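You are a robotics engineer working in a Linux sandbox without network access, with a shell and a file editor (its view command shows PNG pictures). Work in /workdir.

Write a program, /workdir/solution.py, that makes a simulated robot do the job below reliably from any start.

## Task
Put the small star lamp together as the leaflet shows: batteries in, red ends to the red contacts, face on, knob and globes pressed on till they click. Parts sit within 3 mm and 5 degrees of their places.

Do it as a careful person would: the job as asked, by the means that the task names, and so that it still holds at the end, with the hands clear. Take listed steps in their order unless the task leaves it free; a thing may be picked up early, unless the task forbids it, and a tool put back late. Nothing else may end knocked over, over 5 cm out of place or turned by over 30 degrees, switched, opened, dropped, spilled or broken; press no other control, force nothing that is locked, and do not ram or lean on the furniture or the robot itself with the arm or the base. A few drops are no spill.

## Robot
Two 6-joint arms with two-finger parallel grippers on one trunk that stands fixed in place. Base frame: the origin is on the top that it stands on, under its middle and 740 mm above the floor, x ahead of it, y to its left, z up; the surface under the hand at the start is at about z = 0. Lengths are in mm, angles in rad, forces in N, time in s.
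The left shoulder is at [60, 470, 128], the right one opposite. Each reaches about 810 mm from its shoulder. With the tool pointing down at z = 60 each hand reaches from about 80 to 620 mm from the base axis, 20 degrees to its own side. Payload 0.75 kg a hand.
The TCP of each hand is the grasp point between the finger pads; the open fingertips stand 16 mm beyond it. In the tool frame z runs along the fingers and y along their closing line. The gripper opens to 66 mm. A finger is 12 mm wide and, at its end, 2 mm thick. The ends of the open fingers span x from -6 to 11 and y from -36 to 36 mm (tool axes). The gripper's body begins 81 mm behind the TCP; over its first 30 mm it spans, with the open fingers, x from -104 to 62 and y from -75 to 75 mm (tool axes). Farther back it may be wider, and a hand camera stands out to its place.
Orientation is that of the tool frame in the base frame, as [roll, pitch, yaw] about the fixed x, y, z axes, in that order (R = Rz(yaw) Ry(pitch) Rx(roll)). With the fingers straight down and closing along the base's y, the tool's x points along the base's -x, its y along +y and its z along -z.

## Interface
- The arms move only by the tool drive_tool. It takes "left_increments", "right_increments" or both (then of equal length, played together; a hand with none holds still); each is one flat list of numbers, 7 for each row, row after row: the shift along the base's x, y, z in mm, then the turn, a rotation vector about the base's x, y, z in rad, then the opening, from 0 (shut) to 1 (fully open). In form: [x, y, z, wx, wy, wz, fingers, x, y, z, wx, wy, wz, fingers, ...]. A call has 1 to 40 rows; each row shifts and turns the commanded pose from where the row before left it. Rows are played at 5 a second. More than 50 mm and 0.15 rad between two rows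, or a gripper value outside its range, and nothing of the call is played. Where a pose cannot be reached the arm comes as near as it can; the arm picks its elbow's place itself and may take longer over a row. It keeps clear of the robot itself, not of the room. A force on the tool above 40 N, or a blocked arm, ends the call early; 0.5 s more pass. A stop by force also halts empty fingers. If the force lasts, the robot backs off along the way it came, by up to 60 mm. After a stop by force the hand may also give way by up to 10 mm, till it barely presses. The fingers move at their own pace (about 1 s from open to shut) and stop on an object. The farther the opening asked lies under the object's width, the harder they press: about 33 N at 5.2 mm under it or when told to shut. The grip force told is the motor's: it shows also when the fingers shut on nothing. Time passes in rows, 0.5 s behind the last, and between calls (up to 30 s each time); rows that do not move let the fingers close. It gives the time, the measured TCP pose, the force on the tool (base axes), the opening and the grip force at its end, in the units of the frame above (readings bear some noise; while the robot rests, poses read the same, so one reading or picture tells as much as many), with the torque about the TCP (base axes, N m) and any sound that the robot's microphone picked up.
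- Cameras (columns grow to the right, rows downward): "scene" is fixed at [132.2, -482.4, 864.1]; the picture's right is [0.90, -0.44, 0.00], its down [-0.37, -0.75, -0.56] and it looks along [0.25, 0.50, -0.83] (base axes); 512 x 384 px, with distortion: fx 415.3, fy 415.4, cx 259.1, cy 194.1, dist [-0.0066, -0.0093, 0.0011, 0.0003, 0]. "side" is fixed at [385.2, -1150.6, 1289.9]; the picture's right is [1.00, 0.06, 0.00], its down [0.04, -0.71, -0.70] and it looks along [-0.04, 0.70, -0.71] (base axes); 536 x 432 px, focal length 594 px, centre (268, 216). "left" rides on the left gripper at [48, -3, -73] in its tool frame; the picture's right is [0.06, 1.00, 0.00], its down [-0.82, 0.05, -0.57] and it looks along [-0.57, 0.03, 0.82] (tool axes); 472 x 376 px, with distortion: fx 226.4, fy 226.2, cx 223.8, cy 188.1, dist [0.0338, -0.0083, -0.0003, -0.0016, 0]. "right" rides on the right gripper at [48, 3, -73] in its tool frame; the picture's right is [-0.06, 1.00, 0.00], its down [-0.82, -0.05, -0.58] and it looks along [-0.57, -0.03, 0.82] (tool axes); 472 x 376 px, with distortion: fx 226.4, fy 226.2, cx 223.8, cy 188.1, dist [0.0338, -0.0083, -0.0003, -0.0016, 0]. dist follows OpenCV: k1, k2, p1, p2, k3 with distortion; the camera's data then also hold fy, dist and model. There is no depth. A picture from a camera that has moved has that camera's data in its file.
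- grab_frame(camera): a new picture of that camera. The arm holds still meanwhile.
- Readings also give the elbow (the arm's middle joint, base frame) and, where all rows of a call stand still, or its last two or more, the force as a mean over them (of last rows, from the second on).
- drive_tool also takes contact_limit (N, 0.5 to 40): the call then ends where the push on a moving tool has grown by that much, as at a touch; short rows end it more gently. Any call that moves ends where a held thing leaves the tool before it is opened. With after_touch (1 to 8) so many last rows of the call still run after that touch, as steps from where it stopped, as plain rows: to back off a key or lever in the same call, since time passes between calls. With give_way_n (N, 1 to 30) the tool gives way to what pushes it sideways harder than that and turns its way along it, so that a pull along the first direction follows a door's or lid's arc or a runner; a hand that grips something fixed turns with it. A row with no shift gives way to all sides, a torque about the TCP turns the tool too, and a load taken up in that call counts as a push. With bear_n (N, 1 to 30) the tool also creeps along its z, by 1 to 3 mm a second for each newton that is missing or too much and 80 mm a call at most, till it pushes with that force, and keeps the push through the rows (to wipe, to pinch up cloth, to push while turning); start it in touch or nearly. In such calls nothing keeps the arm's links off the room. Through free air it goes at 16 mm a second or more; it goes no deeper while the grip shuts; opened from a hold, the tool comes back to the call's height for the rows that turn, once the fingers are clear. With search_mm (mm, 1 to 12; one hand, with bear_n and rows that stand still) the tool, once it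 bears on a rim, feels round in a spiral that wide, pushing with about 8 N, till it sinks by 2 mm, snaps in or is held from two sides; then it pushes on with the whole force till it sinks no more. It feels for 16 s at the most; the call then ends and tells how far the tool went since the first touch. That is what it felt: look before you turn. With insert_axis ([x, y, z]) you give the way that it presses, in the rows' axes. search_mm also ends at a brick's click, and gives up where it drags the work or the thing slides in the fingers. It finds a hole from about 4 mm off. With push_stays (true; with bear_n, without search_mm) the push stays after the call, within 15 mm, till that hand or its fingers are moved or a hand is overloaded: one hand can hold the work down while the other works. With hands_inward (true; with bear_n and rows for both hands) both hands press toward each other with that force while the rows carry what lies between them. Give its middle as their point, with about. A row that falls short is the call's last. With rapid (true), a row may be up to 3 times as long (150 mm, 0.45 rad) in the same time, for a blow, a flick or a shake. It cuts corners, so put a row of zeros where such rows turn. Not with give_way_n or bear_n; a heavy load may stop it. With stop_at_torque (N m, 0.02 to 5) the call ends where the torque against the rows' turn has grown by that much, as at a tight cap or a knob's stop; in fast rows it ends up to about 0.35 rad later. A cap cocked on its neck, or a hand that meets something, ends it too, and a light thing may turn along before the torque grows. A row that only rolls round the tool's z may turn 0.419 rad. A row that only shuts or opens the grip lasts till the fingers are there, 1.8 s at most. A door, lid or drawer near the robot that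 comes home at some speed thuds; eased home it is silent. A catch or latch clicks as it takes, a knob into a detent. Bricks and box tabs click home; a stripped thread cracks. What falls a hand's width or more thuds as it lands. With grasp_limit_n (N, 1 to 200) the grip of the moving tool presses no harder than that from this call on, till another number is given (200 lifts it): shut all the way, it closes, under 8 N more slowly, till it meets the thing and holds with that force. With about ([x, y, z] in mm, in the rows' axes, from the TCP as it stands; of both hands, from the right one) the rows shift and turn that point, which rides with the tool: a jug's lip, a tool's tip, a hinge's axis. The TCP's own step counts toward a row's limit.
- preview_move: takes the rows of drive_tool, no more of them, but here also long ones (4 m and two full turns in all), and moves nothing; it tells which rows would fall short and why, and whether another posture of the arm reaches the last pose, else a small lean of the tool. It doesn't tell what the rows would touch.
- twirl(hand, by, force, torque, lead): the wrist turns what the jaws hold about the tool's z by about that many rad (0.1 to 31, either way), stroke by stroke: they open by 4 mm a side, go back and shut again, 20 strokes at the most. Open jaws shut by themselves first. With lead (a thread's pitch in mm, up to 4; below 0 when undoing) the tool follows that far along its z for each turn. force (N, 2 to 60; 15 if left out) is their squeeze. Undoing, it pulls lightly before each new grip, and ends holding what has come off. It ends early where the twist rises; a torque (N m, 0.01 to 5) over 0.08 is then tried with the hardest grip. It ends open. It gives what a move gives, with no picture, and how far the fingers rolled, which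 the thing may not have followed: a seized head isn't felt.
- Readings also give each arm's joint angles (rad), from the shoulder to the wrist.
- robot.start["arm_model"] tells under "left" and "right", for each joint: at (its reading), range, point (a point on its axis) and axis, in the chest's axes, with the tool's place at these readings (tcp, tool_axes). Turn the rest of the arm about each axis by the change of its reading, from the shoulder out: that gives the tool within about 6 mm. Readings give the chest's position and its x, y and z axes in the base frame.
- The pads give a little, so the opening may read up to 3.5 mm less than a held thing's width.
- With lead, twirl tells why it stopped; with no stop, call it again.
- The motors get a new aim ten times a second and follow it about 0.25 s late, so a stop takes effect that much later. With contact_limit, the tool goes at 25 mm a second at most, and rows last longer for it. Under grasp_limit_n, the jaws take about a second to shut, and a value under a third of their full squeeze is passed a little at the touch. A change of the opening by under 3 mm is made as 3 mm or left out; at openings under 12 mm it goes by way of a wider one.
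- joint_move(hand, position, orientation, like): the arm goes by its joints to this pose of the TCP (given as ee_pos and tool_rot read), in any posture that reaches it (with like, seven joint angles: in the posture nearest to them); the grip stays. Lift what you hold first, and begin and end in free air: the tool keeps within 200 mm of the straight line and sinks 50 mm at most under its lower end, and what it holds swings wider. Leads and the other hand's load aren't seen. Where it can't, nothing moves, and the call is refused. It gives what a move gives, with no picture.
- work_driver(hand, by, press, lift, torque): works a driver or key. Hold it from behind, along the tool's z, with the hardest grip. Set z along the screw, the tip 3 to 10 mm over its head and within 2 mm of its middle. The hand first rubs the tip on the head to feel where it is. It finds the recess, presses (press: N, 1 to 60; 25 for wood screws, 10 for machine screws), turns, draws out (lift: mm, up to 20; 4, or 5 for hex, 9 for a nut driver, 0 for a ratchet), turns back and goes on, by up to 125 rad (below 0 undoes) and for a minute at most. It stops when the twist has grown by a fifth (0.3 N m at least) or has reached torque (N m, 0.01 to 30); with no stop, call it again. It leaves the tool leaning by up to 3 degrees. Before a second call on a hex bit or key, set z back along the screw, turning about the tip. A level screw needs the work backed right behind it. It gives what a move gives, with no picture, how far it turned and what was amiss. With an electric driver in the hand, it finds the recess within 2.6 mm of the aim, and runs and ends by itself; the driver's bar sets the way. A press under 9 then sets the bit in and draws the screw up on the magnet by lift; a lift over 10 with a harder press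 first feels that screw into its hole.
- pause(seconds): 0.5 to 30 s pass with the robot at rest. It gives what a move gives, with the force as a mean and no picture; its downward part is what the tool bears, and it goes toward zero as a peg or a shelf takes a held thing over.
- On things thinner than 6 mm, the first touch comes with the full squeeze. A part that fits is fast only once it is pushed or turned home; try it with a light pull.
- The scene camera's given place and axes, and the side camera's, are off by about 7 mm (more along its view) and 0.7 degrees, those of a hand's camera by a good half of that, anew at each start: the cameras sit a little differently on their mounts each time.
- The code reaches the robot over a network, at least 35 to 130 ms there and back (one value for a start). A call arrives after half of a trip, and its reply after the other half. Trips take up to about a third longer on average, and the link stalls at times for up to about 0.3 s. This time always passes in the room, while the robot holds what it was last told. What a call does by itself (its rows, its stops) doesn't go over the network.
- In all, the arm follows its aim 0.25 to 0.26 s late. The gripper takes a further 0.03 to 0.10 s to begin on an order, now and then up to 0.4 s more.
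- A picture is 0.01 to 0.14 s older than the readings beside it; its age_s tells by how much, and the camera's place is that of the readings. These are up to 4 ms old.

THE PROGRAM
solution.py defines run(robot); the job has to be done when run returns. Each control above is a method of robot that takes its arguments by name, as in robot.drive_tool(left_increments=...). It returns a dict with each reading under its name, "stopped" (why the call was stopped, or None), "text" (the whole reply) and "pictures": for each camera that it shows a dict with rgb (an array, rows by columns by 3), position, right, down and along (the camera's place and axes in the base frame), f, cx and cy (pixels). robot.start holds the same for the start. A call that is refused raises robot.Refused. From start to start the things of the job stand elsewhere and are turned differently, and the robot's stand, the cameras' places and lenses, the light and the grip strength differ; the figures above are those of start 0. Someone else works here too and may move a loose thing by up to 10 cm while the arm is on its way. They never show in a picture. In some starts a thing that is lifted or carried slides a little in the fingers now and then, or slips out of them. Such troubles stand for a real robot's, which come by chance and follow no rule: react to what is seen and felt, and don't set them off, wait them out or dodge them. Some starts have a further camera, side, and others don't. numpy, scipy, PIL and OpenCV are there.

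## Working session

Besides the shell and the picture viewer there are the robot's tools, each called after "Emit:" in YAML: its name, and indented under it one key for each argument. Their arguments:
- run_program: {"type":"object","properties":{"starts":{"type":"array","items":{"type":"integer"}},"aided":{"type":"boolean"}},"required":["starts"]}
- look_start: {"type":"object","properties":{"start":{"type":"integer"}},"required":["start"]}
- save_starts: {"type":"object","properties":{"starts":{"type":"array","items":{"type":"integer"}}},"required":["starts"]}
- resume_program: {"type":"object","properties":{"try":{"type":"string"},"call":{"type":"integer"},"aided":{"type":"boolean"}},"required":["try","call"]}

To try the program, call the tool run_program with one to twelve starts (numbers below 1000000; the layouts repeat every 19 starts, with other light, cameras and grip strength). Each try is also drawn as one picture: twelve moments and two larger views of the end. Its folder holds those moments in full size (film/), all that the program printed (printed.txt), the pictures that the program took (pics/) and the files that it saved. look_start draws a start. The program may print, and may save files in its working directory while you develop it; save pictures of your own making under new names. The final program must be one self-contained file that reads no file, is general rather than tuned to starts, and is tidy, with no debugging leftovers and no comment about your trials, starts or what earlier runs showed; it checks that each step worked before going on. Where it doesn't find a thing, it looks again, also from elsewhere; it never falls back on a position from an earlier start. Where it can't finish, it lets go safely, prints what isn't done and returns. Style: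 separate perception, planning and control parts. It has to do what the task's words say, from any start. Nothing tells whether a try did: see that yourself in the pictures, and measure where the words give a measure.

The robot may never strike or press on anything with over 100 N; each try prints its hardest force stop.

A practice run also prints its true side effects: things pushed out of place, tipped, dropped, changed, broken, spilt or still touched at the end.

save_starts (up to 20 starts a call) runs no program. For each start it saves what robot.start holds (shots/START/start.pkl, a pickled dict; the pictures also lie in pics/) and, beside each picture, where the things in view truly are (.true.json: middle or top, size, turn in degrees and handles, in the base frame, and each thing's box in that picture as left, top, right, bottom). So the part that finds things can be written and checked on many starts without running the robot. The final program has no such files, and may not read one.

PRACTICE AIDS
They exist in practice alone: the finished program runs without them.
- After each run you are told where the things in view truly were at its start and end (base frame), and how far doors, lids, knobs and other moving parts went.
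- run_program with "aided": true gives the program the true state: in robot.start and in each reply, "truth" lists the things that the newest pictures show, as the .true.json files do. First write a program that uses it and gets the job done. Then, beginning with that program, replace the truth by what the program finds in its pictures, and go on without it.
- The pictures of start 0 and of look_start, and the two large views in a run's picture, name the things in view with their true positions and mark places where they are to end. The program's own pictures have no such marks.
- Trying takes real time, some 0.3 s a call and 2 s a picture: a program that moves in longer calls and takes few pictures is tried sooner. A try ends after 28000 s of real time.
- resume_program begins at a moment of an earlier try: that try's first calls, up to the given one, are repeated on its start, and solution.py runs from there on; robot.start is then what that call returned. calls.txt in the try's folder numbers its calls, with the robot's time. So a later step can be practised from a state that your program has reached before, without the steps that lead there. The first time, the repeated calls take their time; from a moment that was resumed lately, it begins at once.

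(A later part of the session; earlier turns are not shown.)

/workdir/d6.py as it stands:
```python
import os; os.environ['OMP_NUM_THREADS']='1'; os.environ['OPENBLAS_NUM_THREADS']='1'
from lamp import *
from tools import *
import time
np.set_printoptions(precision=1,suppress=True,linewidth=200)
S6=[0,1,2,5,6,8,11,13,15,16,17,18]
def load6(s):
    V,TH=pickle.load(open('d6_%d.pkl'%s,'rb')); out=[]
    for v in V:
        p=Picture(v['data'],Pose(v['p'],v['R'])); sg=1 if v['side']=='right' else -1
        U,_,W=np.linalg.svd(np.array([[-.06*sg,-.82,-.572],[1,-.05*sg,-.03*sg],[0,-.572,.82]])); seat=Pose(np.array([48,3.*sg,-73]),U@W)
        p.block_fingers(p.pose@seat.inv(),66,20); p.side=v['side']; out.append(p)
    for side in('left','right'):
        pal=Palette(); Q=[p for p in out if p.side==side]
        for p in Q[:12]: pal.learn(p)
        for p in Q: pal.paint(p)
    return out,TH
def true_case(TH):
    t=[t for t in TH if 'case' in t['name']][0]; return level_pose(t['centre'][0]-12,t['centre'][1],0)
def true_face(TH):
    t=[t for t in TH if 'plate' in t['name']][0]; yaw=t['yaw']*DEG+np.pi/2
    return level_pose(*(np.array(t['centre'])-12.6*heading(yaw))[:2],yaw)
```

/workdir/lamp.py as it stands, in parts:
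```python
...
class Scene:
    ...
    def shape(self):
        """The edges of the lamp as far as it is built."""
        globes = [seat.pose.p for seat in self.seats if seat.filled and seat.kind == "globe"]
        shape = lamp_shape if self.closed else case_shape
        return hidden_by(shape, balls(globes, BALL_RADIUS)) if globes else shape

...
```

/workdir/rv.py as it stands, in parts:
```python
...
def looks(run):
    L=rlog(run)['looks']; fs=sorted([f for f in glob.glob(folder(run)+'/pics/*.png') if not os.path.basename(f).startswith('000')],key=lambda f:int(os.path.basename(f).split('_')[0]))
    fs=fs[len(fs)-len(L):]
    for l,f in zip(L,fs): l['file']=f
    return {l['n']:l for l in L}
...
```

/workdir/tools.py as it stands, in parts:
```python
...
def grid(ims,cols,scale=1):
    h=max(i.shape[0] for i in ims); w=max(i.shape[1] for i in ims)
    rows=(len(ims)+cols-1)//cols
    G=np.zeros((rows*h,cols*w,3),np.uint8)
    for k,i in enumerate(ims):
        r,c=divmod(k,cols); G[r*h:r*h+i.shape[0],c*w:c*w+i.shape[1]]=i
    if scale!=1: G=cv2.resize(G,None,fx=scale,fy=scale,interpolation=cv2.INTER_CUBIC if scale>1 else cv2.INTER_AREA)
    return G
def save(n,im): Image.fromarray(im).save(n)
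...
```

View /workdir/runs/033_start140/film.png

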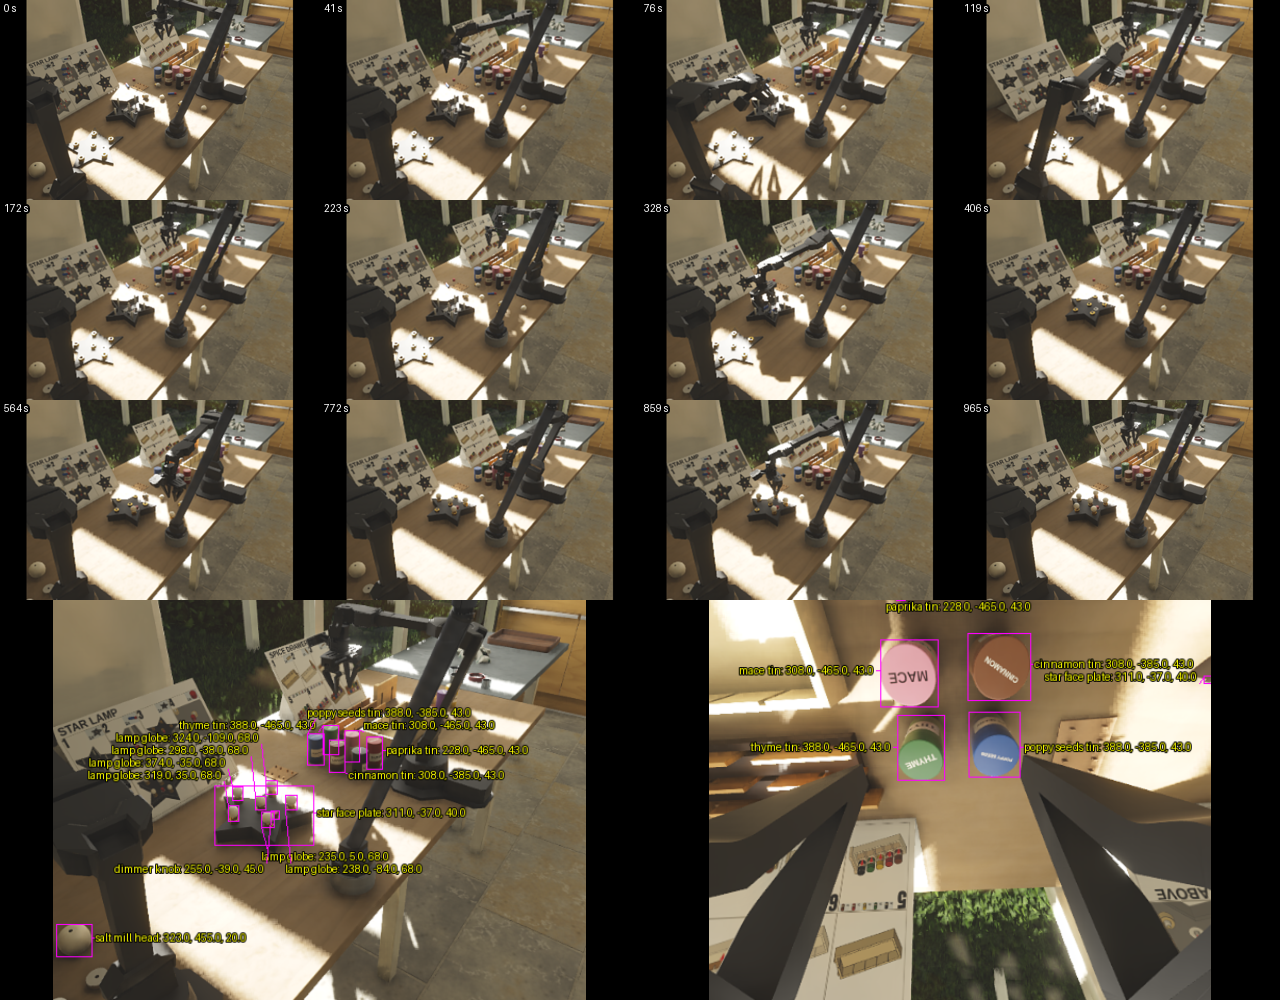

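```bash
cd /workdir && grep -h "lamp \[" runs/033_start140/trace.txt | awk 'NR%3==1' | cut -c1-120 | head -30; grep -n "MOVE\|>>" runs/033_start140/trace.txt | cut -c1-150
```

```text
121   lamp [-0.1  0.2  0.1] 0.0 0.90 136
123   lamp [ 0.2 -0.4  0. ] 0.0 0.93 100
160   lamp [-0.3  0.2  0. ] -0.0 0.93 153
194   lamp [ 0.  -1.2 -0.2] -0.2 0.82 185
209   lamp [0. 0. 0.] 0.0 0.00 0
221   lamp [-0.5 -0.5 -0.2] 0.1 0.79 216
243   lamp [-0.2 -0.3 -0. ] -0.2 0.60 104
291   lamp [-1.2 -1.9 -0.2] 0.8 0.73 149
302   lamp [ 0.1  0.3 -0.1] 0.2 0.71 77
351   lamp [-2.1 -1.  -0. ] 0.8 0.71 146
401   lamp [-0.1  0.  -0.1] 0.1 0.83 155
403   lamp [-0.3 -0.2 -0. ] 0.0 0.76 131
481   lamp [ 0.1  0.  -0.1] 0.1 0.67 70
550   lamp [-1.  -0.1 -0.1] -0.1 0.75 126
623   lamp [ 0.5 -1.3 -0.1] -0.5 0.63 120
625   lamp [-0.2 -0.1 -0.2] 0.1 0.65 94
22:106 MOVE b(220,-296,7.0 0.38) right 130/24 o66 c3.1 -> SEAT [280.6 -30.3  17. ] -179/0 c3.3
42:141 MOVE b(491,-215,7.0 0.39) right 60/36 o66 c6.1 -> SEAT [322.7 -30.3  17. ] 0/0 c6.3
63:191 MOVE f(249,245,-1.1 0.58) left -45/10 o40 c0.1 -> SEAT [301.1 -31.7  30. ] -74/9 c0.3
82:224 MOVE k(509,-293,7.0 0.27) right 0/0 o36 c0.0 -> SEAT [257.6 -33.8  45.3] 75/0 c0.1
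102:255 MOVE g(4,-266,13.9 L 0.54) right 116/35 o42 c1.8 -> put [  40.  -270.    20.2] 29/43 c12.3
114:277 MOVE g(40,-269,20.2 1.00) right 105/0 o44 c0.0 -> SEAT [239.   10.9  71.2] 75/0 c0.0
137:319 MOVE g(84,-173,13.9 L 0.52) right -131/35 o42 c1.9 -> put [ 100.  -120.    20.2] 14/43 c11.7
147:338 MOVE g(100,-119,20.2 1.00) right 75/0 o44 c0.0 -> SEAT [300.1 -34.7  71.2] 61/0 c0.0
164:367 MOVE g(318,-185,13.9 L 0.32) right -173/35 o42 c2.0 -> put [ 100.  -120.    20.2] 16/43 c12.6
174:388 MOVE g(99,-120,20.2 1.00) right 75/0 o44 c0.0 -> SEAT [238.4 -83.3  71.2] 62/0 c0.0
191:415 MOVE g(238,-224,13.9 L 0.24) right 129/27 o42 c4.7 -> put [ 280.  -240.    20.2] 18/50 c15.8
193:417 >> a globe doesn't lie as it did
195:425 MOVE g(335,-318,13.9 L 0.58) right -17/17 o35 c14.1 -> put [ 310.  -270.    13.9] -29/16 c36.7
205:444 MOVE g(309,-270,13.9 L 1.00) right 151/35 o42 c1.9 -> put [ 310.  -270.    20.2] 179/43 c12.3
215:465 MOVE g(309,-269,20.2 1.00) right 59/0 o44 c0.0 -> SEAT [373.6 -33.1  71.2] 62/0 c0.0
232:495 MOVE g(118,-236,13.9 L 0.55) right 88/14 o42 c0.3 -> put [ 160.  -210.    13.9] -166/13 c22.4
242:513 MOVE g(159,-210,13.9 L 1.00) right 0/35 o42 c1.9 -> put [ 310.  -270.    20.2] -60/42 c12.9
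252:537 MOVE g(310,-270,20.2 1.00) right 59/0 o44 c0.0 -> SEAT [ 324.7 -108.    71.2] 62/0 c0.0
269:568 MOVE g(239,-224,13.9 L 0.24) right 116/0 o42 c0.1 -> put [130.   90.   13.9] 134/0 c24.5
279:588 MOVE g(130,90,13.9 L 1.00) left -45/42 o42 c2.6 -> put [ 40.  210.   20.2] -59/35 c12.7
289:607 MOVE g(39,209,20.2 1.00) left -75/0 o44 c0.0 -> SEAT [317.1  36.3  71.2] -57/0 c0.0
306:644 >> the lamp is together
```

```bash
cd /workdir && cat src/b_shapes.py src/c_vision.py src/d_calibration.py
```

```text
# ======================================================================
# Perception: the shapes of the things, each in its own frame
# ======================================================================

POSTS = np.vstack([np.zeros(3), 76 * heading(np.arange(5) * 72 * DEG)])
POST_RADIUS, POST_TOP = 4.75, 58.4
CASE_STAR, CASE_TOP, CASE_WALL = (127.7, 61.75), 30.0, 3.45
HOLDERS = np.array([[-21.0, 0, 17], [21.0, 0, 17]])      # a seated battery's middle; it lies along y
SPINDLE = np.array([-43.0, 0, 0])
FACE_STAR, FACE_TOP = (132.0, 64.6), 8.3
COLLAR_RADIUS, COLLAR_BORE, COLLAR_TOP = 11.2, 5.55, 20.2
RING_RADIUS, RING_BORE = 11.7, 4.0
BATTERY_RADIUS, BATTERY_HALF, BATTERY_BAND = 7.0, 25.0, 12.0    # along x; red from the band to +x
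KNOB_RADIUS, KNOB_HALF = 9.0, 7.0
BALL_RADIUS, CAP_RADIUS, CAP_END = 13.9, 9.0, 20.2      # origin in the ball, the cap toward -z
KNOB_SEAT, GLOBE_SEAT = 45.3, 71.2                      # heights of their origins on the lamp
CARD_HALF = np.array([42.0, 35, 4])                     # the batteries' card: half length, half width, top
CARD_PEGS = np.array([[x, y, 9.0] for x in (-32, -13, 13, 32) for y in (-20, 20)])
GLOBE_TILT = 77 * DEG                                   # of a globe that lies on the table

# One open finger in the tool frame: the tip's two corners and the roots of its two long edges.
FINGER = np.array([[8.74, 33.14, 16.88], [-1.19, 32.71, 15.85], [-25.1, 39.4, -50], [19.0, 56.3, -35]])
FULL_OPENING = 66.0


def joined(*edges):
    """Edges are pairs of points and tangents."""
    return tuple(np.concatenate(part) for part in zip(*edges))


def kept(edges, keep):
    return edges[0][keep], edges[1][keep]


def segments(starts, ends, count):
    along = np.linspace(0.06, 0.94, count)[:, None]
    starts, ends = np.atleast_2d(starts), np.atleast_2d(ends)
    return (starts[:, None] + (ends - starts)[:, None] * along).reshape(-1, 3), \
        np.repeat(unit(ends - starts), count, 0)


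def circles(centres, radius, count):
    angles = np.arange(count) * 2 * np.pi / count
    centres = np.atleast_2d(centres)
    return (centres[:, None] + radius * heading(angles)).reshape(-1, 3), \
        np.tile(heading(angles + np.pi / 2), (len(centres), 1))


def facing(eye, edges):
    """How squarely the upright face under a counter-clockwise edge looks at the eye."""
    return np.sum(np.cross(edges[1], Z) * unit(eye - edges[0]), -1)


def flanks(eye, feet, radius, low, high, count):
    """The two outline edges of upright cylinders."""
    feet = np.atleast_2d(feet)
    sight = eye - feet
    swing = np.arccos(np.minimum(radius / np.hypot(sight[:, 0], sight[:, 1]), 1))
    feet = np.vstack([(feet + radius * heading(bearing(sight) + side * swing))[swing > 1.15]
                      for side in (-1, 1)])
    return segments(feet + low * Z, feet + high * Z, count)


def star_corners(star):
    return heading(np.arange(10) * 36 * DEG) * np.tile(star, 5)[:, None]


def star_distance(points, star):
    """Distance beyond the nearest side of a five-pointed star; negative inside."""
    tip, notch = star_corners(star)[:2]
    folded = heading(np.abs(wrap(bearing(points), 72 * DEG))) * np.hypot(points[..., :1], points[..., 1:2])
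    return (folded - tip) @ unit(np.cross(notch - tip, Z))


def wall_distance(points):
    """Level distance from the case's wall."""
    return np.abs(star_distance(points, CASE_STAR) + CASE_WALL / 2) - CASE_WALL / 2


def face_distance(points):
    return star_distance(points, FACE_STAR)


def star_edges(star, z, count, inset=0.0):
    corners = star_corners(star) * (1 + inset / star_distance(np.zeros(3), star)) + z * Z
    return segments(corners, np.roll(corners, -1, 0), count)


def sight_lines(eye, points, length=110):
    return points[:, None] + unit(eye - points)[:, None] * np.arange(1.5, length, 2)[:, None]


def behind_rods(eye, points, feet, radius, top):
    """Which points an upright cylinder hides from the eye, other than their own."""
    lines = sight_lines(eye, points)
    inside = np.linalg.norm(lines[..., None, :2] - feet[:, :2], axis=-1) < radius + 1
    own = np.linalg.norm(points[:, None, :2] - feet[:, :2], axis=-1) < radius + 1.2
    return (inside & (lines[..., 2:] < top) & ~own[:, None]).any((1, 2))


def post_edges(eye, feet, low):
    dots = circles(feet + POST_TOP * Z, 3.1, 6)
    return joined(flanks(eye, feet, POST_RADIUS, low, 54, int((54 - low) / 7) + 1),
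                  kept(dots, unit(eye - dots[0])[:, 2] > 0.6))


def case_shape(eye):
    """The edges of the open case that show from the eye."""
    rim, foot = star_edges(CASE_STAR, CASE_TOP, 12), star_edges(CASE_STAR, 0, 12)
    edges = joined(kept(rim, facing(eye, rim) < 0), kept(foot, facing(eye, foot) > 0.08),
                   star_edges(CASE_STAR, CASE_TOP, 8, CASE_WALL), post_edges(eye, POSTS, 10), holder_shape(eye))
    lines = sight_lines(eye, edges[0])
    in_wall = (wall_distance(lines) < -0.2) & (lines[..., 2] < CASE_TOP)
    return kept(edges, ~in_wall.any(1) & ~behind_rods(eye, edges[0], POSTS, POST_RADIUS, POST_TOP))


def face_shape(eye):
    """The edges of the face plate's upper side; its frame is that of the plate lying on the table."""
    flat = joined(star_edges(FACE_STAR, FACE_TOP, 12), circles(SPINDLE + FACE_TOP * Z, RING_RADIUS, 12),
                  circles(SPINDLE + FACE_TOP * Z, RING_BORE, 6))
    return joined(kept(flat, ~behind_rods(eye, flat[0], POSTS, COLLAR_RADIUS, COLLAR_TOP)),
                  circles(POSTS + COLLAR_TOP * Z, COLLAR_RADIUS, 12), circles(POSTS + COLLAR_TOP * Z, COLLAR_BORE, 8))


def lamp_shape(eye):
    """The edges of the case with its face on."""
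    points, tangents = face_shape(eye - CASE_TOP * Z)
    return joined((points + CASE_TOP * Z, tangents), post_edges(eye, POSTS, CASE_TOP + COLLAR_TOP + 1))


def ring_shape(eye):
    """The white ring, which tells one point of the face from the other four."""
    return joined(circles(SPINDLE + FACE_TOP * Z, RING_RADIUS, 24), circles(SPINDLE + FACE_TOP * Z, RING_BORE, 8))


def holder_shape(eye):
    """The battery holders' sides, which tell one point of the case from the other four."""
    sides = np.array([[x + 10.25 * s, -13 * s, 10] for x in HOLDERS[:, 0] for s in (-1, 1)])
    edges = segments(sides, sides * [1, -1, 1], 5)
    return kept(edges, facing(eye, edges) < 0.03)


def card_shape(eye):
    corners = CARD_HALF * [[1, 1, 1], [-1, 1, 1], [-1, -1, 1], [1, -1, 1]]
    return segments(corners, np.roll(corners, -1, 0), 12)


def card_distance(points):
    return (np.abs(points) - CARD_HALF)[..., :2].max(-1)


def hidden_by(shape, spheres):
    """The shape without what lies behind these spheres, given as rows of centre and radius."""
    def rest(eye):
        edges = shape(eye)
        sight, inward = unit(eye - edges[0])[:, None], spheres[:, :3] - edges[0][:, None]
        behind = (np.linalg.norm(np.cross(inward, sight), axis=-1) < spheres[:, 3] + 1) & (
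            np.sum(inward * sight, -1) > -spheres[:, 3])
        return kept(edges, ~behind.any(1))
    return rest


def drum_edges(eye, radius, low, high, count=16):
    """The outline and the near end's rim of a cylinder about the z axis."""
    parts = [flanks(eye, np.zeros(3), radius, low, high, max(2, int((high - low) / 4)))]
    for z, outward in ((low, -1), (high, 1)):
        rim = circles(z * Z, radius, count)
        parts.append(kept(rim, (facing(eye, rim) > 0) | ((eye[2] - z) * outward > 0)))
    return joined(*parts)


def knob_shape(eye):
    return drum_edges(eye, KNOB_RADIUS, -KNOB_HALF, KNOB_HALF, 20)


def battery_shape(eye):
    lay = spin(1, np.pi / 2)
    band = circles(BATTERY_BAND * Z, BATTERY_RADIUS, 16)
    edges = joined(drum_edges(eye @ lay, BATTERY_RADIUS, -BATTERY_HALF, BATTERY_HALF),
                   kept(band, facing(eye @ lay, band) > 0.2))
    return edges[0] @ lay.T, edges[1] @ lay.T


def ball_shape(eye, count=28):
    sight, ratio = unit(eye), BALL_RADIUS / np.linalg.norm(eye)
    across = unit(np.cross(sight, [0.6, 0.48, 0.64]))
    frame = np.array([across, np.cross(sight, across), sight])
    points, tangents = circles(BALL_RADIUS * ratio * Z, BALL_RADIUS * np.sqrt(1 - ratio ** 2), count)
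    return points @ frame, tangents @ frame


def globe_shape(eye):
    neck = -np.sqrt(BALL_RADIUS ** 2 - CAP_RADIUS ** 2)
    ball, cap = ball_shape(eye), drum_edges(eye, CAP_RADIUS, -CAP_END, neck - 0.5, 20)
    to_cap = unit(cap[0] - eye)
    nearest = eye + to_cap * np.minimum(-to_cap @ eye, np.linalg.norm(cap[0] - eye, axis=1))[:, None]
    lines = ball[0][:, None] + unit(eye - ball[0])[:, None] * np.arange(0, 25, 2)[:, None]
    in_cap = (np.hypot(lines[..., 0], lines[..., 1]) < CAP_RADIUS) & (np.abs(lines[..., 2] + 15) < 5.5)
    return joined(kept(ball, ~in_cap.any(1)), kept(cap, np.linalg.norm(nearest, axis=1) > BALL_RADIUS + 0.1))


def finger_corners(opening):
    one = FINGER - (FULL_OPENING - opening) / 2 * Y
    return one, one * [1, -1, 1]


def finger_shape(eye):
    return joined(*[segments(corners[a], corners[b], count) for corners in finger_corners(FULL_OPENING)
                    for a, b, count in ((0, 1, 5), (1, 2, 14), (0, 3, 12))])


@dataclass(frozen=True)
class Kind:
    shape: object
    balls: np.ndarray       # rows of centre and radius that fill its bulk
    rest: float             # its origin's height when it stands on something
    axis: np.ndarray        # it looks the same when turned about this, if it is round
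    entry: float            # how far over its seat it first touches it


def balls(centres, radius):
    return np.array([[*centre, radius] for centre in np.atleast_2d(centres)])


KINDS = {
    "battery": Kind(battery_shape, balls(np.outer((-20, -10, 0, 10, 20), X), 7.5), BATTERY_RADIUS, X, 6.5),
    "face": Kind(face_shape, balls(POSTS + 10 * Z, 12.5), 0.0, Z, POST_TOP - CASE_TOP),
    "knob": Kind(knob_shape, balls(0 * Z, 10.5), KNOB_HALF, Z, 7.2),
    "globe": Kind(globe_shape, np.vstack([balls(0 * Z, 14), balls(-14 * Z, 10)]), CAP_END, Z, 7.4),
}


# ======================================================================
# Perception: pictures, and laying a shape over them
# ======================================================================

def sample(image, pixels):
    """The image's values at an array of pixels of any shape."""
    flat = np.asarray(pixels, np.float32).reshape(-1, 2)
    padded = np.zeros((len(flat) // 1024 + 1, 1024, 2), np.float32)
    padded.reshape(-1, 2)[:len(flat)] = flat
    values = cv2.remap(image, padded, None, cv2.INTER_LINEAR).reshape((-1,) + image.shape[2:])
    return values[:len(flat)].reshape(np.shape(pixels)[:-1] + image.shape[2:])


class Picture:
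    """A picture with its lens, its camera's pose and a mask of what isn't blocked."""

    def __init__(self, data, pose, joints=None):
        self.data, self.pose, self.joints = data, pose, joints
        self.rgb = np.asarray(data["rgb"], np.uint8)
        self.light = cv2.GaussianBlur((self.rgb / np.float32(255)) ** 2.4, (0, 0), 0.6)
        self.focal = np.array([data["f"], data.get("fy", data["f"])])
        self.centre = np.array([data["cx"], data["cy"]]) - 0.5
        self.dist = np.array(data.get("dist", np.zeros(5)))
        self.free = np.pad(np.full(np.subtract(self.rgb.shape[:2], 6), 255, np.uint8), 3)
        self.glare = cv2.erode(np.uint8(self.light.min(-1) > 0.8), np.ones((3, 3)))
        self.paint = None       # see Palette

    def hues(self):
        """Red and blue against green, and the brightness, all as logarithms."""
        logs = np.log(cv2.GaussianBlur(np.float32(self.rgb), (0, 0), 0.7) + 8)
        return np.dstack([logs[..., 0] - logs[..., 1], logs[..., 2] - logs[..., 1], logs.mean(-1)])

    def paint_at(self, pixels):
        return sample(self.paint, pixels) / np.float32(127) - 1

    def moved(self, pose):
        """The same picture, as if its camera were elsewhere."""
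        other = copy.copy(self)
        other.pose = pose
        return other

    def project(self, points):
        local = (points - self.pose.p) @ self.pose.R
        depth = np.maximum(local[..., 2], 1)
        x, y = local[..., 0] / depth, local[..., 1] / depth
        k1, k2, p1, p2, k3 = self.dist
        r2 = np.minimum(x * x + y * y, 3)
        gain = 1 + r2 * (k1 + r2 * (k2 + r2 * k3))
        bent = np.stack([x * gain + 2 * p1 * x * y + p2 * (r2 + 2 * x * x),
                         y * gain + 2 * p2 * x * y + p1 * (r2 + 2 * y * y)], -1)
        return np.where(local[..., 2:] > 1, np.clip(bent * self.focal + self.centre, -5e3, 5e3), -5e3)

    def open_at(self, pixels):
        return sample(self.free, pixels) > 252

    def sees(self, points):
        return self.open_at(self.project(points))

    def block(self, pixels, margin):
        hull = cv2.convexHull(np.round(pixels).astype(np.int32))
        cv2.fillConvexPoly(self.free, hull, 0)
        cv2.polylines(self.free, [hull], True, 0, 2 * margin)

    def block_fingers(self, tool, opening, margin):
        for corners in finger_corners(opening):
            near, far, far_root, near_root = self.project(tool(corners))
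            self.block([near, far, far + 4 * (far_root - far), near + 6 * (near_root - near)], margin)


@dataclass
class Fit:
    pose: Pose
    weight: np.ndarray      # information on a nudge in the thing's own frame, in 1 / pixel^2
    share: float            # of the edge points in view, those found in their places
    strength: float         # the same, with each point counted by how distinct its edge is
    count: int


def moved_by(pose, step):
    """The pose after a small step in its own frame."""
    return pose @ Pose(step[:3], turn(step[3:]))


def edge_profiles(pictures, shape, pose, offsets):
    """Edge strength across each edge point in view, and the pixels it moves by a step of the pose."""
    strengths, motions = [np.zeros((0, len(offsets)))], [np.zeros((0, 6))]
    for picture in pictures:
        edges = shape(pose.inv()(picture.pose.p))
        pixels = picture.project(pose(edges[0]))
        shown = picture.open_at(pixels)
        if offsets[-1] < 3:
            shown &= sample(picture.glare, pixels) == 0
        (points, tangents), pixels = kept(edges, shown), pixels[shown]
        along = unit(picture.project(pose(points + 0.1 * tangents)) - pixels)
        across = along[:, ::-1] * [1, -1]
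        spots = pixels[:, None] + across[:, None] * offsets[:, None]
        before, after = (sum(sample(picture.light, spots + (side * across + k * along)[:, None])
                             for k in (-0.8, 0, 0.8)) / 3 for side in (-0.5, 0.5))
        level = ndimage.uniform_filter1d((before + after).mean(-1) / 2, int(5 / (offsets[1] - offsets[0])), axis=1)
        if offsets[-1] < 3:
            level = level.mean(1, keepdims=True)
        strengths.append(np.linalg.norm(after - before, axis=-1) / (3 * level + 0.04) * picture.open_at(spots))
        slope = np.stack([np.sum((picture.project(pose(points + 0.01 * e)) - pixels) * across, 1) / 0.01
                          for e in np.eye(3)], 1)
        motions.append(np.hstack([slope, np.cross(points, slope)]))
    return np.vstack(strengths), np.vstack(motions)


def search_shape(pictures, shape, pose, spread, reaches, seed=0):
    """Coarse stage: a random search for the pose whose edges gather the most strength."""
    rng, prior = np.random.default_rng(seed), np.diag(1 / np.square(spread))
    gone = np.zeros(6)
    for reach in reaches:
        offsets = np.arange(-reach - 4, reach + 4.1, 0.5)
        strength, motion = edge_profiles(pictures, shape, pose, offsets)
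        if len(motion) < 8:
            break
        strength = strength / (strength + 0.08)
        strength -= 0.7 * ndimage.uniform_filter1d(strength, 15, axis=1)
        mean = np.zeros(6)
        scatter = np.linalg.inv(prior + motion.T @ motion / len(motion) / (reach / 3) ** 2)
        for _ in range(7):
            width = max(0.5, np.sqrt(np.sum(motion @ scatter * motion) / len(motion)) / 3.5)
            smooth = ndimage.gaussian_filter1d(strength, 2 * width, axis=1)
            steps = mean + rng.standard_normal((500, 6)) @ np.linalg.cholesky(scatter).T
            cells = np.clip(np.round(2 * (steps @ motion.T - offsets[0])).astype(int), 0, len(offsets) - 1)
            score = smooth[np.arange(len(motion)), cells].sum(1) - 0.1 * np.square((steps + gone) / spread).sum(1)
            best = steps[np.argsort(-score)[:40]]
            mean, scatter = best.mean(0), 0.75 * np.cov(best.T) + 0.25 * scatter
        pose, gone = moved_by(pose, mean), gone + mean
    return pose, gone


def align(pictures, shape, pose, spread, reaches=(), seed=0):
    """Fits a shape to the pictures.

    spread is how far the pose may be off along and about its own axes; reaches are the pixel
    ranges of the coarse passes that are needed to get within a pixel or two.
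    """
    spread = np.asarray(spread, float)
    pose, gone = search_shape(pictures, shape, pose, spread, reaches, seed)
    prior = np.diag(1 / np.square(spread))
    for reach in (2.0, 1.5, 1.2):
        offsets = np.arange(-reach - 0.5, reach + 0.6, 0.25)
        strength, motion = edge_profiles(pictures, shape, pose, offsets)
        if len(motion) < 8:
            return Fit(pose, np.zeros((6, 6)), 0.0, 0.0, 0)
        left, middle, right = strength[:, :-2], strength[:, 1:-1], strength[:, 2:]
        peaks = (middle >= left) & (middle > right) & (middle > 0.03)
        at = np.arange(len(motion)), np.argmax(peaks * middle * np.exp(-(offsets[1:-1] / reach) ** 2), 1)
        bend = np.minimum(left[at] - 2 * middle[at] + right[at], -1e-9)
        found = np.where(peaks[at], offsets[1:-1][at[1]] + 0.125 * (left[at] - right[at]) / bend, 0)
        step = np.zeros(6)
        for _ in range(5):
            miss = motion @ step - found
            trust = peaks[at] / (1 + (miss / 0.5) ** 2)
            weight = motion.T @ (motion * trust[:, None])
            step = np.linalg.solve(weight + prior, motion.T @ (trust * found) - prior @ gone)
        pose, gone = moved_by(pose, step), gone + step
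    met = peaks[at] & (np.abs(miss) < 0.7)
    return Fit(pose, weight, met.mean(), np.mean(met * middle[at] / (middle[at] + 0.08)), len(miss))


# ======================================================================
# Perception: where a hand and its camera truly are
# ======================================================================

class Calibration:
    """Learns, from views of the case and of the fingers, how an arm's readings are off.

    The terms: six joint zeros, the camera's seat (six), the give of shoulder and elbow under
    the arm's weight, and the shift (three) and tilt (two) of the arm's foot.
    """

    SPREAD = np.r_[[0.025, 0.012, 0.012, 0.05, 0.035, 0.04], [4.5] * 3, [0.007] * 3,
                   [0.008, 0.004], [3.0] * 3, [0.005] * 2]

    def __init__(self, kinematics, seat):
        self.kin, self.given_seat = kinematics, seat
        self.terms = np.zeros(len(self.SPREAD))
        self.sightings = []         # joint readings, the case's pose in the camera's frame, weight
        self.fingers = None         # the tool's pose in the camera's frame, weight

    def seat(self, terms=None):
        """The camera's pose in the tool frame."""
        return self.given_seat.nudged((self.terms if terms is None else terms)[6:12])

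    def _errors(self, q, terms):
        return terms[:6] + np.r_[0, terms[12:14], 0, 0, 0] * self.kin.levers(q)

    def _foot(self, terms):
        tilt = turn([*terms[17:19], 0])
        return Pose(self.kin.shoulder - tilt @ self.kin.shoulder + terms[14:17], tilt)

    def tool(self, q, terms=None):
        """The tool's true pose at these joint readings."""
        terms = self.terms if terms is None else terms
        return self._foot(terms) @ self.kin.forward(q + self._errors(q, terms))

    def tools(self, q):
        """The same as places and axes, for many rows of readings."""
        foot, (p, axes) = self._foot(self.terms), self.kin.links(q + self._errors(q, self.terms))[2:]
        return foot(p), foot.R @ axes

    def readings(self, p, axes):
        """The joint readings at which the tool truly has these poses."""
        back = self._foot(self.terms).inv()
        true = self.kin.inverse(back(p), back.R @ axes)
        return true - self._errors(true - self.terms[:6], self.terms)

    @staticmethod
    def _whitener(fit, floor):
        scatter = np.linalg.inv(fit.weight + 1e-6 * np.eye(6)) * 0.4 ** 2 + np.diag(np.square(floor))
        return np.linalg.cholesky(np.linalg.inv(scatter)).T

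    def add_case(self, picture, fit):
        self.sightings.append((picture.joints, picture.pose.inv() @ fit.pose,
                               self._whitener(fit, [0.15] * 3 + [0.001] * 3)))

    def add_fingers(self, pictures):
        """Finds the open fingers in the median of pictures with unlike backgrounds."""
        picture = Picture(dict(pictures[0].data, rgb=np.median([p.rgb for p in pictures], 0)), self.seat())
        fit = align([picture], finger_shape, level_pose(0, 0, 0), [2, 2, 2, 0.01, 0.01, 0.02], (8, 4))
        if fit.share < 0.6:
            fit = max((align([picture], finger_shape, level_pose(0, 0, 0), [4, 4, 4, 0.015, 0.015, 0.03],
                             (20, 10, 5), seed) for seed in range(5)), key=lambda other: other.share)
        self.fingers = picture.pose.inv() @ fit.pose, self._whitener(fit, [0.05] * 3 + [0.0005] * 3)

    def misses(self, terms, case):
        """A row of weighted misfits for each sighting, the fingers' last."""
        seat, origin, inverse = self.seat(terms), level_pose(0, 0, 0), case.inv()
        rows = [white @ origin.step_to(inverse @ self.tool(q, terms) @ seat @ seen)
                for q, seen, white in self.sightings]
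        if self.fingers:
            rows.append(self.fingers[1] @ origin.step_to(seat @ self.fingers[0]))
        return np.reshape(rows, (-1, 6))

    def weed(self, case):
        """Drops the sightings that don't agree with the others."""
        misfits = np.sqrt(np.square(self.misses(self.terms, case)).mean(1))
        self.sightings = [sighting for sighting, misfit in zip(self.sightings, misfits) if misfit < 4]


def solve_calibrations(calibrations, case):
    """Fits the arms' terms together with the case's level pose, and returns that pose."""
    def costs(x):
        misses = [c.misses(terms, level_pose(*x[:3])).ravel()
                  for c, terms in zip(calibrations, x[3:].reshape(len(calibrations), -1))]
        return np.r_[3 * np.arcsinh(np.concatenate(misses) / 3), (x - middle) / spread]

    spread = np.r_[60, 60, 0.2, np.tile(Calibration.SPREAD, len(calibrations))]
    start = np.r_[case.p[:2], case.yaw, np.ravel([c.terms for c in calibrations])]
    middle = np.r_[start[:3], np.zeros(len(start) - 3)]
    x = least_squares(costs, start, x_scale=spread, max_nfev=20, ftol=1e-4).x
    for calibration, terms in zip(calibrations, x[3:].reshape(len(calibrations), -1)):
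        calibration.terms = terms
    return level_pose(*x[:3])
```

Emit:
run_program:
  starts: [146,147,150,151,152,153,156]

```text
start 146: the program ran to its end; ended at 969 s after 653 calls; force stops 0; side effects: none; picture: runs/034_start146/film.png
truly, at the start (base frame, mm): star face plate middle [211.0, 254.0, 10.0], turned 176.0 degrees; battery middle [603.0, -248.0, 7.0], turned -162.0 degrees; battery middle [528.0, -247.0, 7.0], turned 33.0 degrees; lamp globe middle [190.0, -199.0, 13.0], turned 16.0 degrees; lamp globe middle [42.0, -209.0, 13.0], turned 26.0 degrees; lamp globe middle [322.0, -215.0, 13.0], turned 160.0 degrees; lamp globe middle [248.0, -221.0, 13.0], turned 72.0 degrees; lamp globe middle [299.0, -298.0, 13.0], turned 107.0 degrees; lamp globe middle [127.0, -264.0, 13.0], turned 10.0 degrees; dimmer knob middle [141.0, -220.0, 7.0], turned -171.0 degrees; pepper mill barrel middle [358.0, 540.0, 46.0], turned 90.0 degrees; salt mill head middle [323.0, 455.0, 20.0], turned 90.0 degrees; knurled top nut middle [283.0, 545.0, 9.0], turned 90.0 degrees; mill spindle middle [373.0, 675.0, 79.0], turned -90.0 degrees; drive plate middle [218.0, 475.0, 6.0], turned 90.0 degrees; salt grinding ring middle [218.0, 550.0, 7.0], turned 90.0 degrees
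truly, at the end (base frame, mm): star face plate middle [313.0, -40.0, 40.0], turned -90.0 degrees; battery middle [321.0, -39.0, 17.0], turned -90.0 degrees; battery middle [279.0, -40.0, 17.0], turned -89.0 degrees; lamp globe middle [376.0, -39.0, 68.0], turned 62.0 degrees; lamp globe middle [239.0, -85.0, 68.0], turned 109.0 degrees; lamp globe middle [238.0, 5.0, 68.0], turned 90.0 degrees; lamp globe middle [300.0, -40.0, 68.0], turned 105.0 degrees; lamp globe middle [324.0, -112.0, 68.0], turned 93.0 degrees; lamp globe middle [323.0, 33.0, 68.0], turned -44.0 degrees; dimmer knob middle [257.0, -40.0, 45.0], turned 173.0 degrees; mace tin middle [308.0, -465.0, 43.0], turned -90.0 degrees; cinnamon tin middle [308.0, -385.0, 43.0], turned -124.0 degrees; thyme tin middle [388.0, -465.0, 43.0], turned -73.0 degrees; poppy seeds tin middle [388.0, -385.0, 43.0], turned -107.0 degrees; salt mill head middle [323.0, 455.0, 20.0], turned 90.0 degrees; pepper mill barrel middle [358.0, 540.0, 46.0], turned 90.0 degrees
653 the lamp is together
calls 653 pics 157 cpu 107 real 690 MB 414

start 147: the program ran to its end; ended at 937 s after 620 calls; force stops 0; side effects: none; picture: runs/034_start147/film.png
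truly, at the start (base frame, mm): star face plate middle [348.0, 252.0, 10.0], turned -54.0 degrees; battery middle [218.0, -296.0, 7.0], turned -126.0 degrees; battery middle [344.0, -195.0, 7.0], turned 103.0 degrees; lamp globe middle [58.0, -246.0, 13.0], turned -1.0 degrees; lamp globe middle [276.0, -314.0, 13.0], turned -155.0 degrees; lamp globe middle [223.0, -214.0, 13.0], turned 76.0 degrees; lamp globe middle [134.0, -316.0, 13.0], turned -34.0 degrees; lamp globe middle [129.0, -214.0, 13.0], turned 42.0 degrees; lamp globe middle [294.0, -197.0, 13.0], turned 176.0 degrees; dimmer knob middle [489.0, -330.0, 7.0], turned -137.0 degrees; star lamp case middle [315.0, -30.0, 29.0], turned -90.0 degrees; poppy seeds tin middle [388.0, -385.0, 43.0], turned -107.0 degrees; thyme tin middle [388.0, -465.0, 43.0], turned -73.0 degrees; cinnamon tin middle [308.0, -385.0, 43.0], turned -124.0 degrees; mace tin middle [308.0, -465.0, 43.0], turned -90.0 degrees; cloves tin middle [228.0, -385.0, 43.0], turned -56.0 degrees
truly, at the end (base frame, mm): star face plate middle [314.0, -34.0, 40.0], turned -90.0 degrees; battery middle [280.0, -35.0, 17.0], turned -90.0 degrees; battery middle [322.0, -35.0, 17.0], turned -90.0 degrees; lamp globe middle [325.0, 38.0, 68.0], turned -43.0 degrees; lamp globe middle [240.0, 10.0, 68.0], turned 121.0 degrees; lamp globe middle [301.0, -35.0, 68.0], turned 106.0 degrees; lamp globe middle [240.0, -79.0, 68.0], turned -106.0 degrees; lamp globe middle [377.0, -35.0, 68.0], turned 29.0 degrees; lamp globe middle [325.0, -107.0, 68.0], turned 89.0 degrees; dimmer knob middle [258.0, -35.0, 45.0], turned -75.0 degrees; mace tin middle [308.0, -465.0, 43.0], turned -90.0 degrees; cinnamon tin middle [308.0, -385.0, 43.0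], turned -124.0 degrees; thyme tin middle [388.0, -465.0, 43.0], turned -73.0 degrees; poppy seeds tin middle [388.0, -385.0, 43.0], turned -107.0 degrees; salt mill head middle [323.0, 455.0, 20.0], turned 90.0 degrees; pepper mill barrel middle [358.0, 540.0, 46.0], turned 90.0 degrees
620 the lamp is together
calls 620 pics 152 cpu 102 real 664 MB 412

start 150: the program ran to its end; ended at 1233 s after 777 calls; force stops 0; side effects: none; picture: runs/034_start150/film.png
truly, at the start (base frame, mm): star face plate middle [319.0, 353.0, 10.0], turned -60.0 degrees; battery middle [514.0, -144.0, 7.0], turned -107.0 degrees; battery middle [571.0, -136.0, 7.0], turned -177.0 degrees; lamp globe middle [328.0, -208.0, 13.0], turned 65.0 degrees; lamp globe middle [279.0, -134.0, 13.0], turned 160.0 degrees; lamp globe middle [74.0, -100.0, 13.0], turned 74.0 degrees; lamp globe middle [80.0, -194.0, 13.0], turned 132.0 degrees; lamp globe middle [158.0, -217.0, 13.0], turned -177.0 degrees; lamp globe middle [341.0, -104.0, 13.0], turned -133.0 degrees; dimmer knob middle [513.0, -265.0, 7.0], turned 8.0 degrees; poppy seeds tin middle [388.0, -285.0, 43.0], turned -107.0 degrees; cinnamon tin middle [308.0, -285.0, 43.0], turned -124.0 degrees; star lamp case middle [315.0, 70.0, 29.0], turned -90.0 degrees; battery card middle [426.0, -155.0, 6.0], turned -90.0 degrees; cloves tin middle [228.0, -285.0, 43.0], turned -56.0 degrees; thyme tin middle [388.0, -365.0, 43.0], turned -73.0 degrees
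truly, at the end (base frame, mm): star face plate middle [314.0, 68.0, 40.0], turned -90.0 degrees; battery middle [280.0, 68.0, 17.0], turned -90.0 degrees; lamp globe middle [324.0, 141.0, 68.0], turned -135.0 degrees; lamp globe middle [239.0, 113.0, 68.0], turned -133.0 degrees; lamp globe middle [240.0, 23.0, 68.0], turned 104.0 degrees; lamp globe middle [301.0, 69.0, 68.0], turned -163.0 degrees; lamp globe middle [325.0, -4.0, 68.0], turned 28.0 degrees; lamp globe middle [377.0, 69.0, 68.0], turned -119.0 degrees; dimmer knob middle [258.0, 68.0, 45.0], turned 83.0 degrees; mace tin middle [308.0, -365.0, 43.0], turned -90.0 degrees; thyme tin middle [388.0, -365.0, 43.0], turned -73.0 degrees; paprika tin middle [228.0, -365.0, 43.0], turned -107.0 degrees; short divider middle [395.0, -514.0, 27.0], turned -90.0 degrees; cinnamon tin middle [308.0, -285.0, 43.0], turned -124.0 degrees; salt mill head middle [323.0, 555.0, 20.0], turned 90.0 degrees; short divider middle [433.0, -514.0, 27.0], turned -90.0 degrees
175 a battery doesn't lie as it did
777 the lamp is together
calls 777 pics 192 cpu 127 real 799 MB 417

start 151: the program ran to its end; ended at 999 s after 630 calls; force stops 0; side effects: none; picture: runs/034_start151/film.png
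truly, at the start (base frame, mm): star face plate middle [324.0, 253.0, 10.0], turned -56.0 degrees; battery middle [503.0, -264.0, 7.0], turned 101.0 degrees; battery middle [536.0, -254.0, 7.0], turned 50.0 degrees; lamp globe middle [117.0, -168.0, 13.0], turned 12.0 degrees; lamp globe middle [114.0, -296.0, 13.0], turned 119.0 degrees; lamp globe middle [433.0, -191.0, 13.0], turned -167.0 degrees; lamp globe middle [305.0, -206.0, 13.0], turned 33.0 degrees; lamp globe middle [238.0, -231.0, 13.0], turned 94.0 degrees; lamp globe middle [314.0, -305.0, 17.0], turned 79.0 degrees; dimmer knob middle [176.0, -194.0, 7.0], turned -102.0 degrees; star lamp case middle [315.0, -30.0, 29.0], turned -90.0 degrees; cinnamon tin middle [308.0, -385.0, 43.0], turned -124.0 degrees; mace tin middle [308.0, -465.0, 43.0], turned -90.0 degrees; poppy seeds tin middle [388.0, -385.0, 43.0], turned -107.0 degrees; thyme tin middle [388.0, -465.0, 43.0], turned -73.0 degrees; cloves tin middle [228.0, -385.0, 43.0], turned -56.0 degrees
truly, at the end (base frame, mm): star face plate middle [316.0, -31.0, 40.0], turned -89.0 degrees; battery middle [323.0, -31.0, 17.0], turned -89.0 degrees; lamp globe middle [242.0, -76.0, 68.0], turned 105.0 degrees; lamp globe middle [241.0, 13.0, 68.0], turned 105.0 degrees; lamp globe middle [325.0, 42.0, 68.0], turned -46.0 degrees; lamp globe middle [379.0, -30.0, 68.0], turned 76.0 degrees; lamp globe middle [327.0, -103.0, 68.0], turned -163.0 degrees; lamp globe middle [303.0, -31.0, 68.0], turned 50.0 degrees; dimmer knob middle [260.0, -31.0, 45.0], turned -100.0 degrees; mace tin middle [308.0, -465.0, 43.0], turned -90.0 degrees; cinnamon tin middle [308.0, -385.0, 43.0], turned -124.0 degrees; thyme tin middle [388.0, -465.0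, 43.0], turned -73.0 degrees; poppy seeds tin middle [388.0, -385.0, 43.0], turned -107.0 degrees; salt mill head middle [323.0, 455.0, 20.0], turned 90.0 degrees; paprika tin middle [228.0, -465.0, 43.0], turned -107.0 degrees; pepper mill barrel middle [358.0, 540.0, 46.0], turned 90.0 degrees
106 a battery doesn't lie as it did
630 the lamp is together
calls 630 pics 153 cpu 107 real 690 MB 416

start 152: the program ran to its end; ended at 1104 s after 700 calls; force stops 0; side effects: none; picture: runs/034_start152/film.png
truly, at the start (base frame, mm): star face plate middle [348.0, 252.0, 10.0], turned -54.0 degrees; battery middle [198.0, -268.0, 7.0], turned -57.0 degrees; battery middle [467.0, -183.0, 7.0], turned -55.0 degrees; lamp globe middle [282.0, -191.0, 13.0], turned 32.0 degrees; lamp globe middle [340.0, -265.0, 13.0], turned 9.0 degrees; lamp globe middle [119.0, -220.0, 13.0], turned -68.0 degrees; lamp globe middle [566.0, -247.0, 13.0], turned 72.0 degrees; lamp globe middle [254.0, -293.0, 13.0], turned 26.0 degrees; lamp globe middle [364.0, -188.0, 13.0], turned -162.0 degrees; dimmer knob middle [515.0, -256.0, 7.0], turned -99.0 degrees; star lamp case middle [315.0, -30.0, 29.0], turned -90.0 degrees; cinnamon tin middle [308.0, -385.0, 43.0], turned -124.0 degrees; poppy seeds tin middle [388.0, -385.0, 43.0], turned -107.0 degrees; cloves tin middle [228.0, -385.0, 43.0], turned -56.0 degrees; mace tin middle [308.0, -465.0, 43.0], turned -90.0 degrees; thyme tin middle [388.0, -465.0, 43.0], turned -73.0 degrees
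truly, at the end (base frame, mm): star face plate middle [316.0, -33.0, 40.0], turned -90.0 degrees; battery middle [323.0, -33.0, 17.0], turned -90.0 degrees; battery middle [281.0, -33.0, 17.0], turned -91.0 degrees; lamp globe middle [302.0, -33.0, 68.0], turned 115.0 degrees; lamp globe middle [241.0, 12.0, 68.0], turned -106.0 degrees; lamp globe middle [240.0, -78.0, 68.0], turned 59.0 degrees; lamp globe middle [325.0, -105.0, 68.0], turned -132.0 degrees; lamp globe middle [378.0, -33.0, 68.0], turned 72.0 degrees; lamp globe middle [326.0, 39.0, 68.0], turned -43.0 degrees; dimmer knob middle [259.0, -33.0, 45.0], turned 79.0 degrees; mace tin middle [308.0, -465.0, 43.0], turned -90.0 degrees; cinnamon tin middle [308.0, -385.0, 43.0], turned -124.0 degrees; thyme tin middle [388.0, -465.0, 43.0], turned -73.0 degrees; poppy seeds tin middle [388.0, -385.0, 43.0], turned -107.0 degrees; salt mill head middle [323.0, 455.0, 20.0], turned 90.0 degrees; paprika tin middle [228.0, -465.0, 43.0], turned -107.0 degrees
700 the lamp is together
calls 700 pics 182 cpu 120 real 767 MB 417

start 153: the program ran to its end; ended at 1150 s after 725 calls; force stops 0; side effects: none; picture: runs/034_start153/film.png
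truly, at the start (base frame, mm): star face plate middle [318.0, 358.0, 10.0], turned 164.0 degrees; battery middle [576.0, -203.0, 7.0], turned -178.0 degrees; battery middle [358.0, -174.0, 7.0], turned -121.0 degrees; lamp globe middle [202.0, -109.0, 13.0], turned 17.0 degrees; lamp globe middle [301.0, -175.0, 13.0], turned -85.0 degrees; lamp globe middle [142.0, -120.0, 13.0], turned -149.0 degrees; lamp globe middle [132.0, -274.0, 13.0], turned -8.0 degrees; lamp globe middle [104.0, -216.0, 13.0], turned 167.0 degrees; lamp globe middle [566.0, -152.0, 13.0], turned -173.0 degrees; dimmer knob middle [326.0, -97.0, 7.0], turned 127.0 degrees; poppy seeds tin middle [388.0, -285.0, 43.0], turned -107.0 degrees; cinnamon tin middle [308.0, -285.0, 43.0], turned -124.0 degrees; star lamp case middle [315.0, 70.0, 29.0], turned -90.0 degrees; thyme tin middle [388.0, -365.0, 43.0], turned -73.0 degrees; mace tin middle [308.0, -365.0, 43.0], turned -90.0 degrees; cloves tin middle [228.0, -285.0, 43.0], turned -56.0 degrees
truly, at the end (base frame, mm): star face plate middle [314.0, 64.0, 40.0], turned -89.0 degrees; battery middle [280.0, 64.0, 17.0], turned -89.0 degrees; lamp globe middle [301.0, 65.0, 68.0], turned 77.0 degrees; lamp globe middle [240.0, 19.0, 68.0], turned -53.0 degrees; lamp globe middle [239.0, 109.0, 68.0], turned -134.0 degrees; lamp globe middle [377.0, 65.0, 68.0], turned -118.0 degrees; lamp globe middle [325.0, -7.0, 68.0], turned 89.0 degrees; mace tin middle [308.0, -365.0, 43.0], turned -90.0 degrees; thyme tin middle [388.0, -365.0, 43.0], turned -73.0 degrees; paprika tin middle [228.0, -365.0, 43.0], turned -107.0 degrees; short divider middle [395.0, -514.0, 27.0], turned -90.0 degrees; cinnamon tin middle [308.0, -285.0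, 43.0], turned -124.0 degrees; short divider middle [433.0, -514.0, 27.0], turned -90.0 degrees; salt mill head middle [323.0, 555.0, 20.0], turned 90.0 degrees; poppy seeds tin middle [388.0, -285.0, 43.0], turned -107.0 degrees; cloves tin middle [228.0, -285.0, 43.0], turned -56.0 degrees
197 a battery doesn't lie as it did
725 the lamp is together
calls 725 pics 171 cpu 114 real 768 MB 414

start 156: the program ran to its end; ended at 1014 s after 633 calls; force stops 0; side effects: none; picture: runs/034_start156/film.png
truly, at the start (base frame, mm): star face plate middle [303.0, 268.0, 10.0], turned -177.0 degrees; battery middle [254.0, -263.0, 7.0], turned 175.0 degrees; battery middle [274.0, -213.0, 7.0], turned 8.0 degrees; lamp globe middle [130.0, -188.0, 13.0], turned -94.0 degrees; lamp globe middle [196.0, -259.0, 13.0], turned 175.0 degrees; lamp globe middle [319.0, -311.0, 13.0], turned -67.0 degrees; lamp globe middle [469.0, -185.0, 13.0], turned -20.0 degrees; lamp globe middle [100.0, -263.0, 13.0], turned -134.0 degrees; lamp globe middle [344.0, -227.0, 13.0], turned -180.0 degrees; dimmer knob middle [548.0, -249.0, 7.0], turned -72.0 degrees; star lamp case middle [315.0, -30.0, 29.0], turned -90.0 degrees; poppy seeds tin middle [388.0, -385.0, 43.0], turned -107.0 degrees; cinnamon tin middle [308.0, -385.0, 43.0], turned -124.0 degrees; thyme tin middle [388.0, -465.0, 43.0], turned -73.0 degrees; mace tin middle [308.0, -465.0, 43.0], turned -90.0 degrees; cloves tin middle [228.0, -385.0, 43.0], turned -56.0 degrees
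truly, at the end (base frame, mm): star face plate middle [315.0, -36.0, 40.0], turned -90.0 degrees; battery middle [281.0, -36.0, 17.0], turned -91.0 degrees; battery middle [323.0, -36.0, 17.0], turned -90.0 degrees; lamp globe middle [302.0, -36.0, 68.0], turned 75.0 degrees; lamp globe middle [378.0, -35.0, 68.0], turned 80.0 degrees; lamp globe middle [325.0, 37.0, 68.0], turned 89.0 degrees; lamp globe middle [240.0, 9.0, 68.0], turned 92.0 degrees; lamp globe middle [241.0, -81.0, 68.0], turned 110.0 degrees; lamp globe middle [326.0, -108.0, 68.0], turned 90.0 degrees; dimmer knob middle [259.0, -36.0, 45.0], turned 63.0 degrees; mace tin middle [308.0, -465.0, 43.0], turned -90.0 degrees; cinnamon tin middle [308.0, -385.0, 43.0], turned -124.0 degrees; thyme tin middle [388.0, -465.0, 43.0], turned -73.0 degrees; poppy seeds tin middle [388.0, -385.0, 43.0], turned -107.0 degrees; paprika tin middle [228.0, -465.0, 43.0], turned -107.0 degrees; salt mill head middle [323.0, 455.0, 20.0], turned 90.0 degrees
633 the lamp is together
calls 633 pics 153 cpu 101 real 689 MB 412
```

```bash
cd /workdir && ls runs/034_start153/film; grep -c "snap\|click" runs/034_start153/trace.txt; grep "snap\|click" runs/034_start153/trace.txt | cut -c1-60 | tr '\n' ';'; python3 - <<'E'
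from rv import *
L=looks('034_start153'); ks=sorted(L)[-3:]
ims=[im(L[k]['file']) for k in ks[-2:]]
f=sorted(glob.glob('runs/034_start153/film/*'))[-1]
a=im(f); print(a.shape)
h,w=a.shape[:2]
b=cv2.resize(np.ascontiguousarray(a[int(h*.35):int(h*.75),int(w*.2):int(w*.6)]),(472,376),interpolation=cv2.INTER_CUBIC)
save('v/a.png',grid(ims+[b],3))
E
```

```text
00_0s.png
01_46s.png
02_87s.png
03_131s.png
04_187s.png
05_286s.png
06_395s.png
07_548s.png
08_752s.png
09_881s.png
10_1029s.png
11_1150s.png
9
165   ! drive_tool None snap ;241   ! drive_tool None snap ;306   ! drive_tool None snap ;354   ! drive_tool None snap ;412   ! drive_tool None snap ;481   ! drive_tool None snap ;562   ! drive_tool None snap ;639   ! drive_tool None snap ;717   ! drive_tool None snap ;(400, 640, 3)
```

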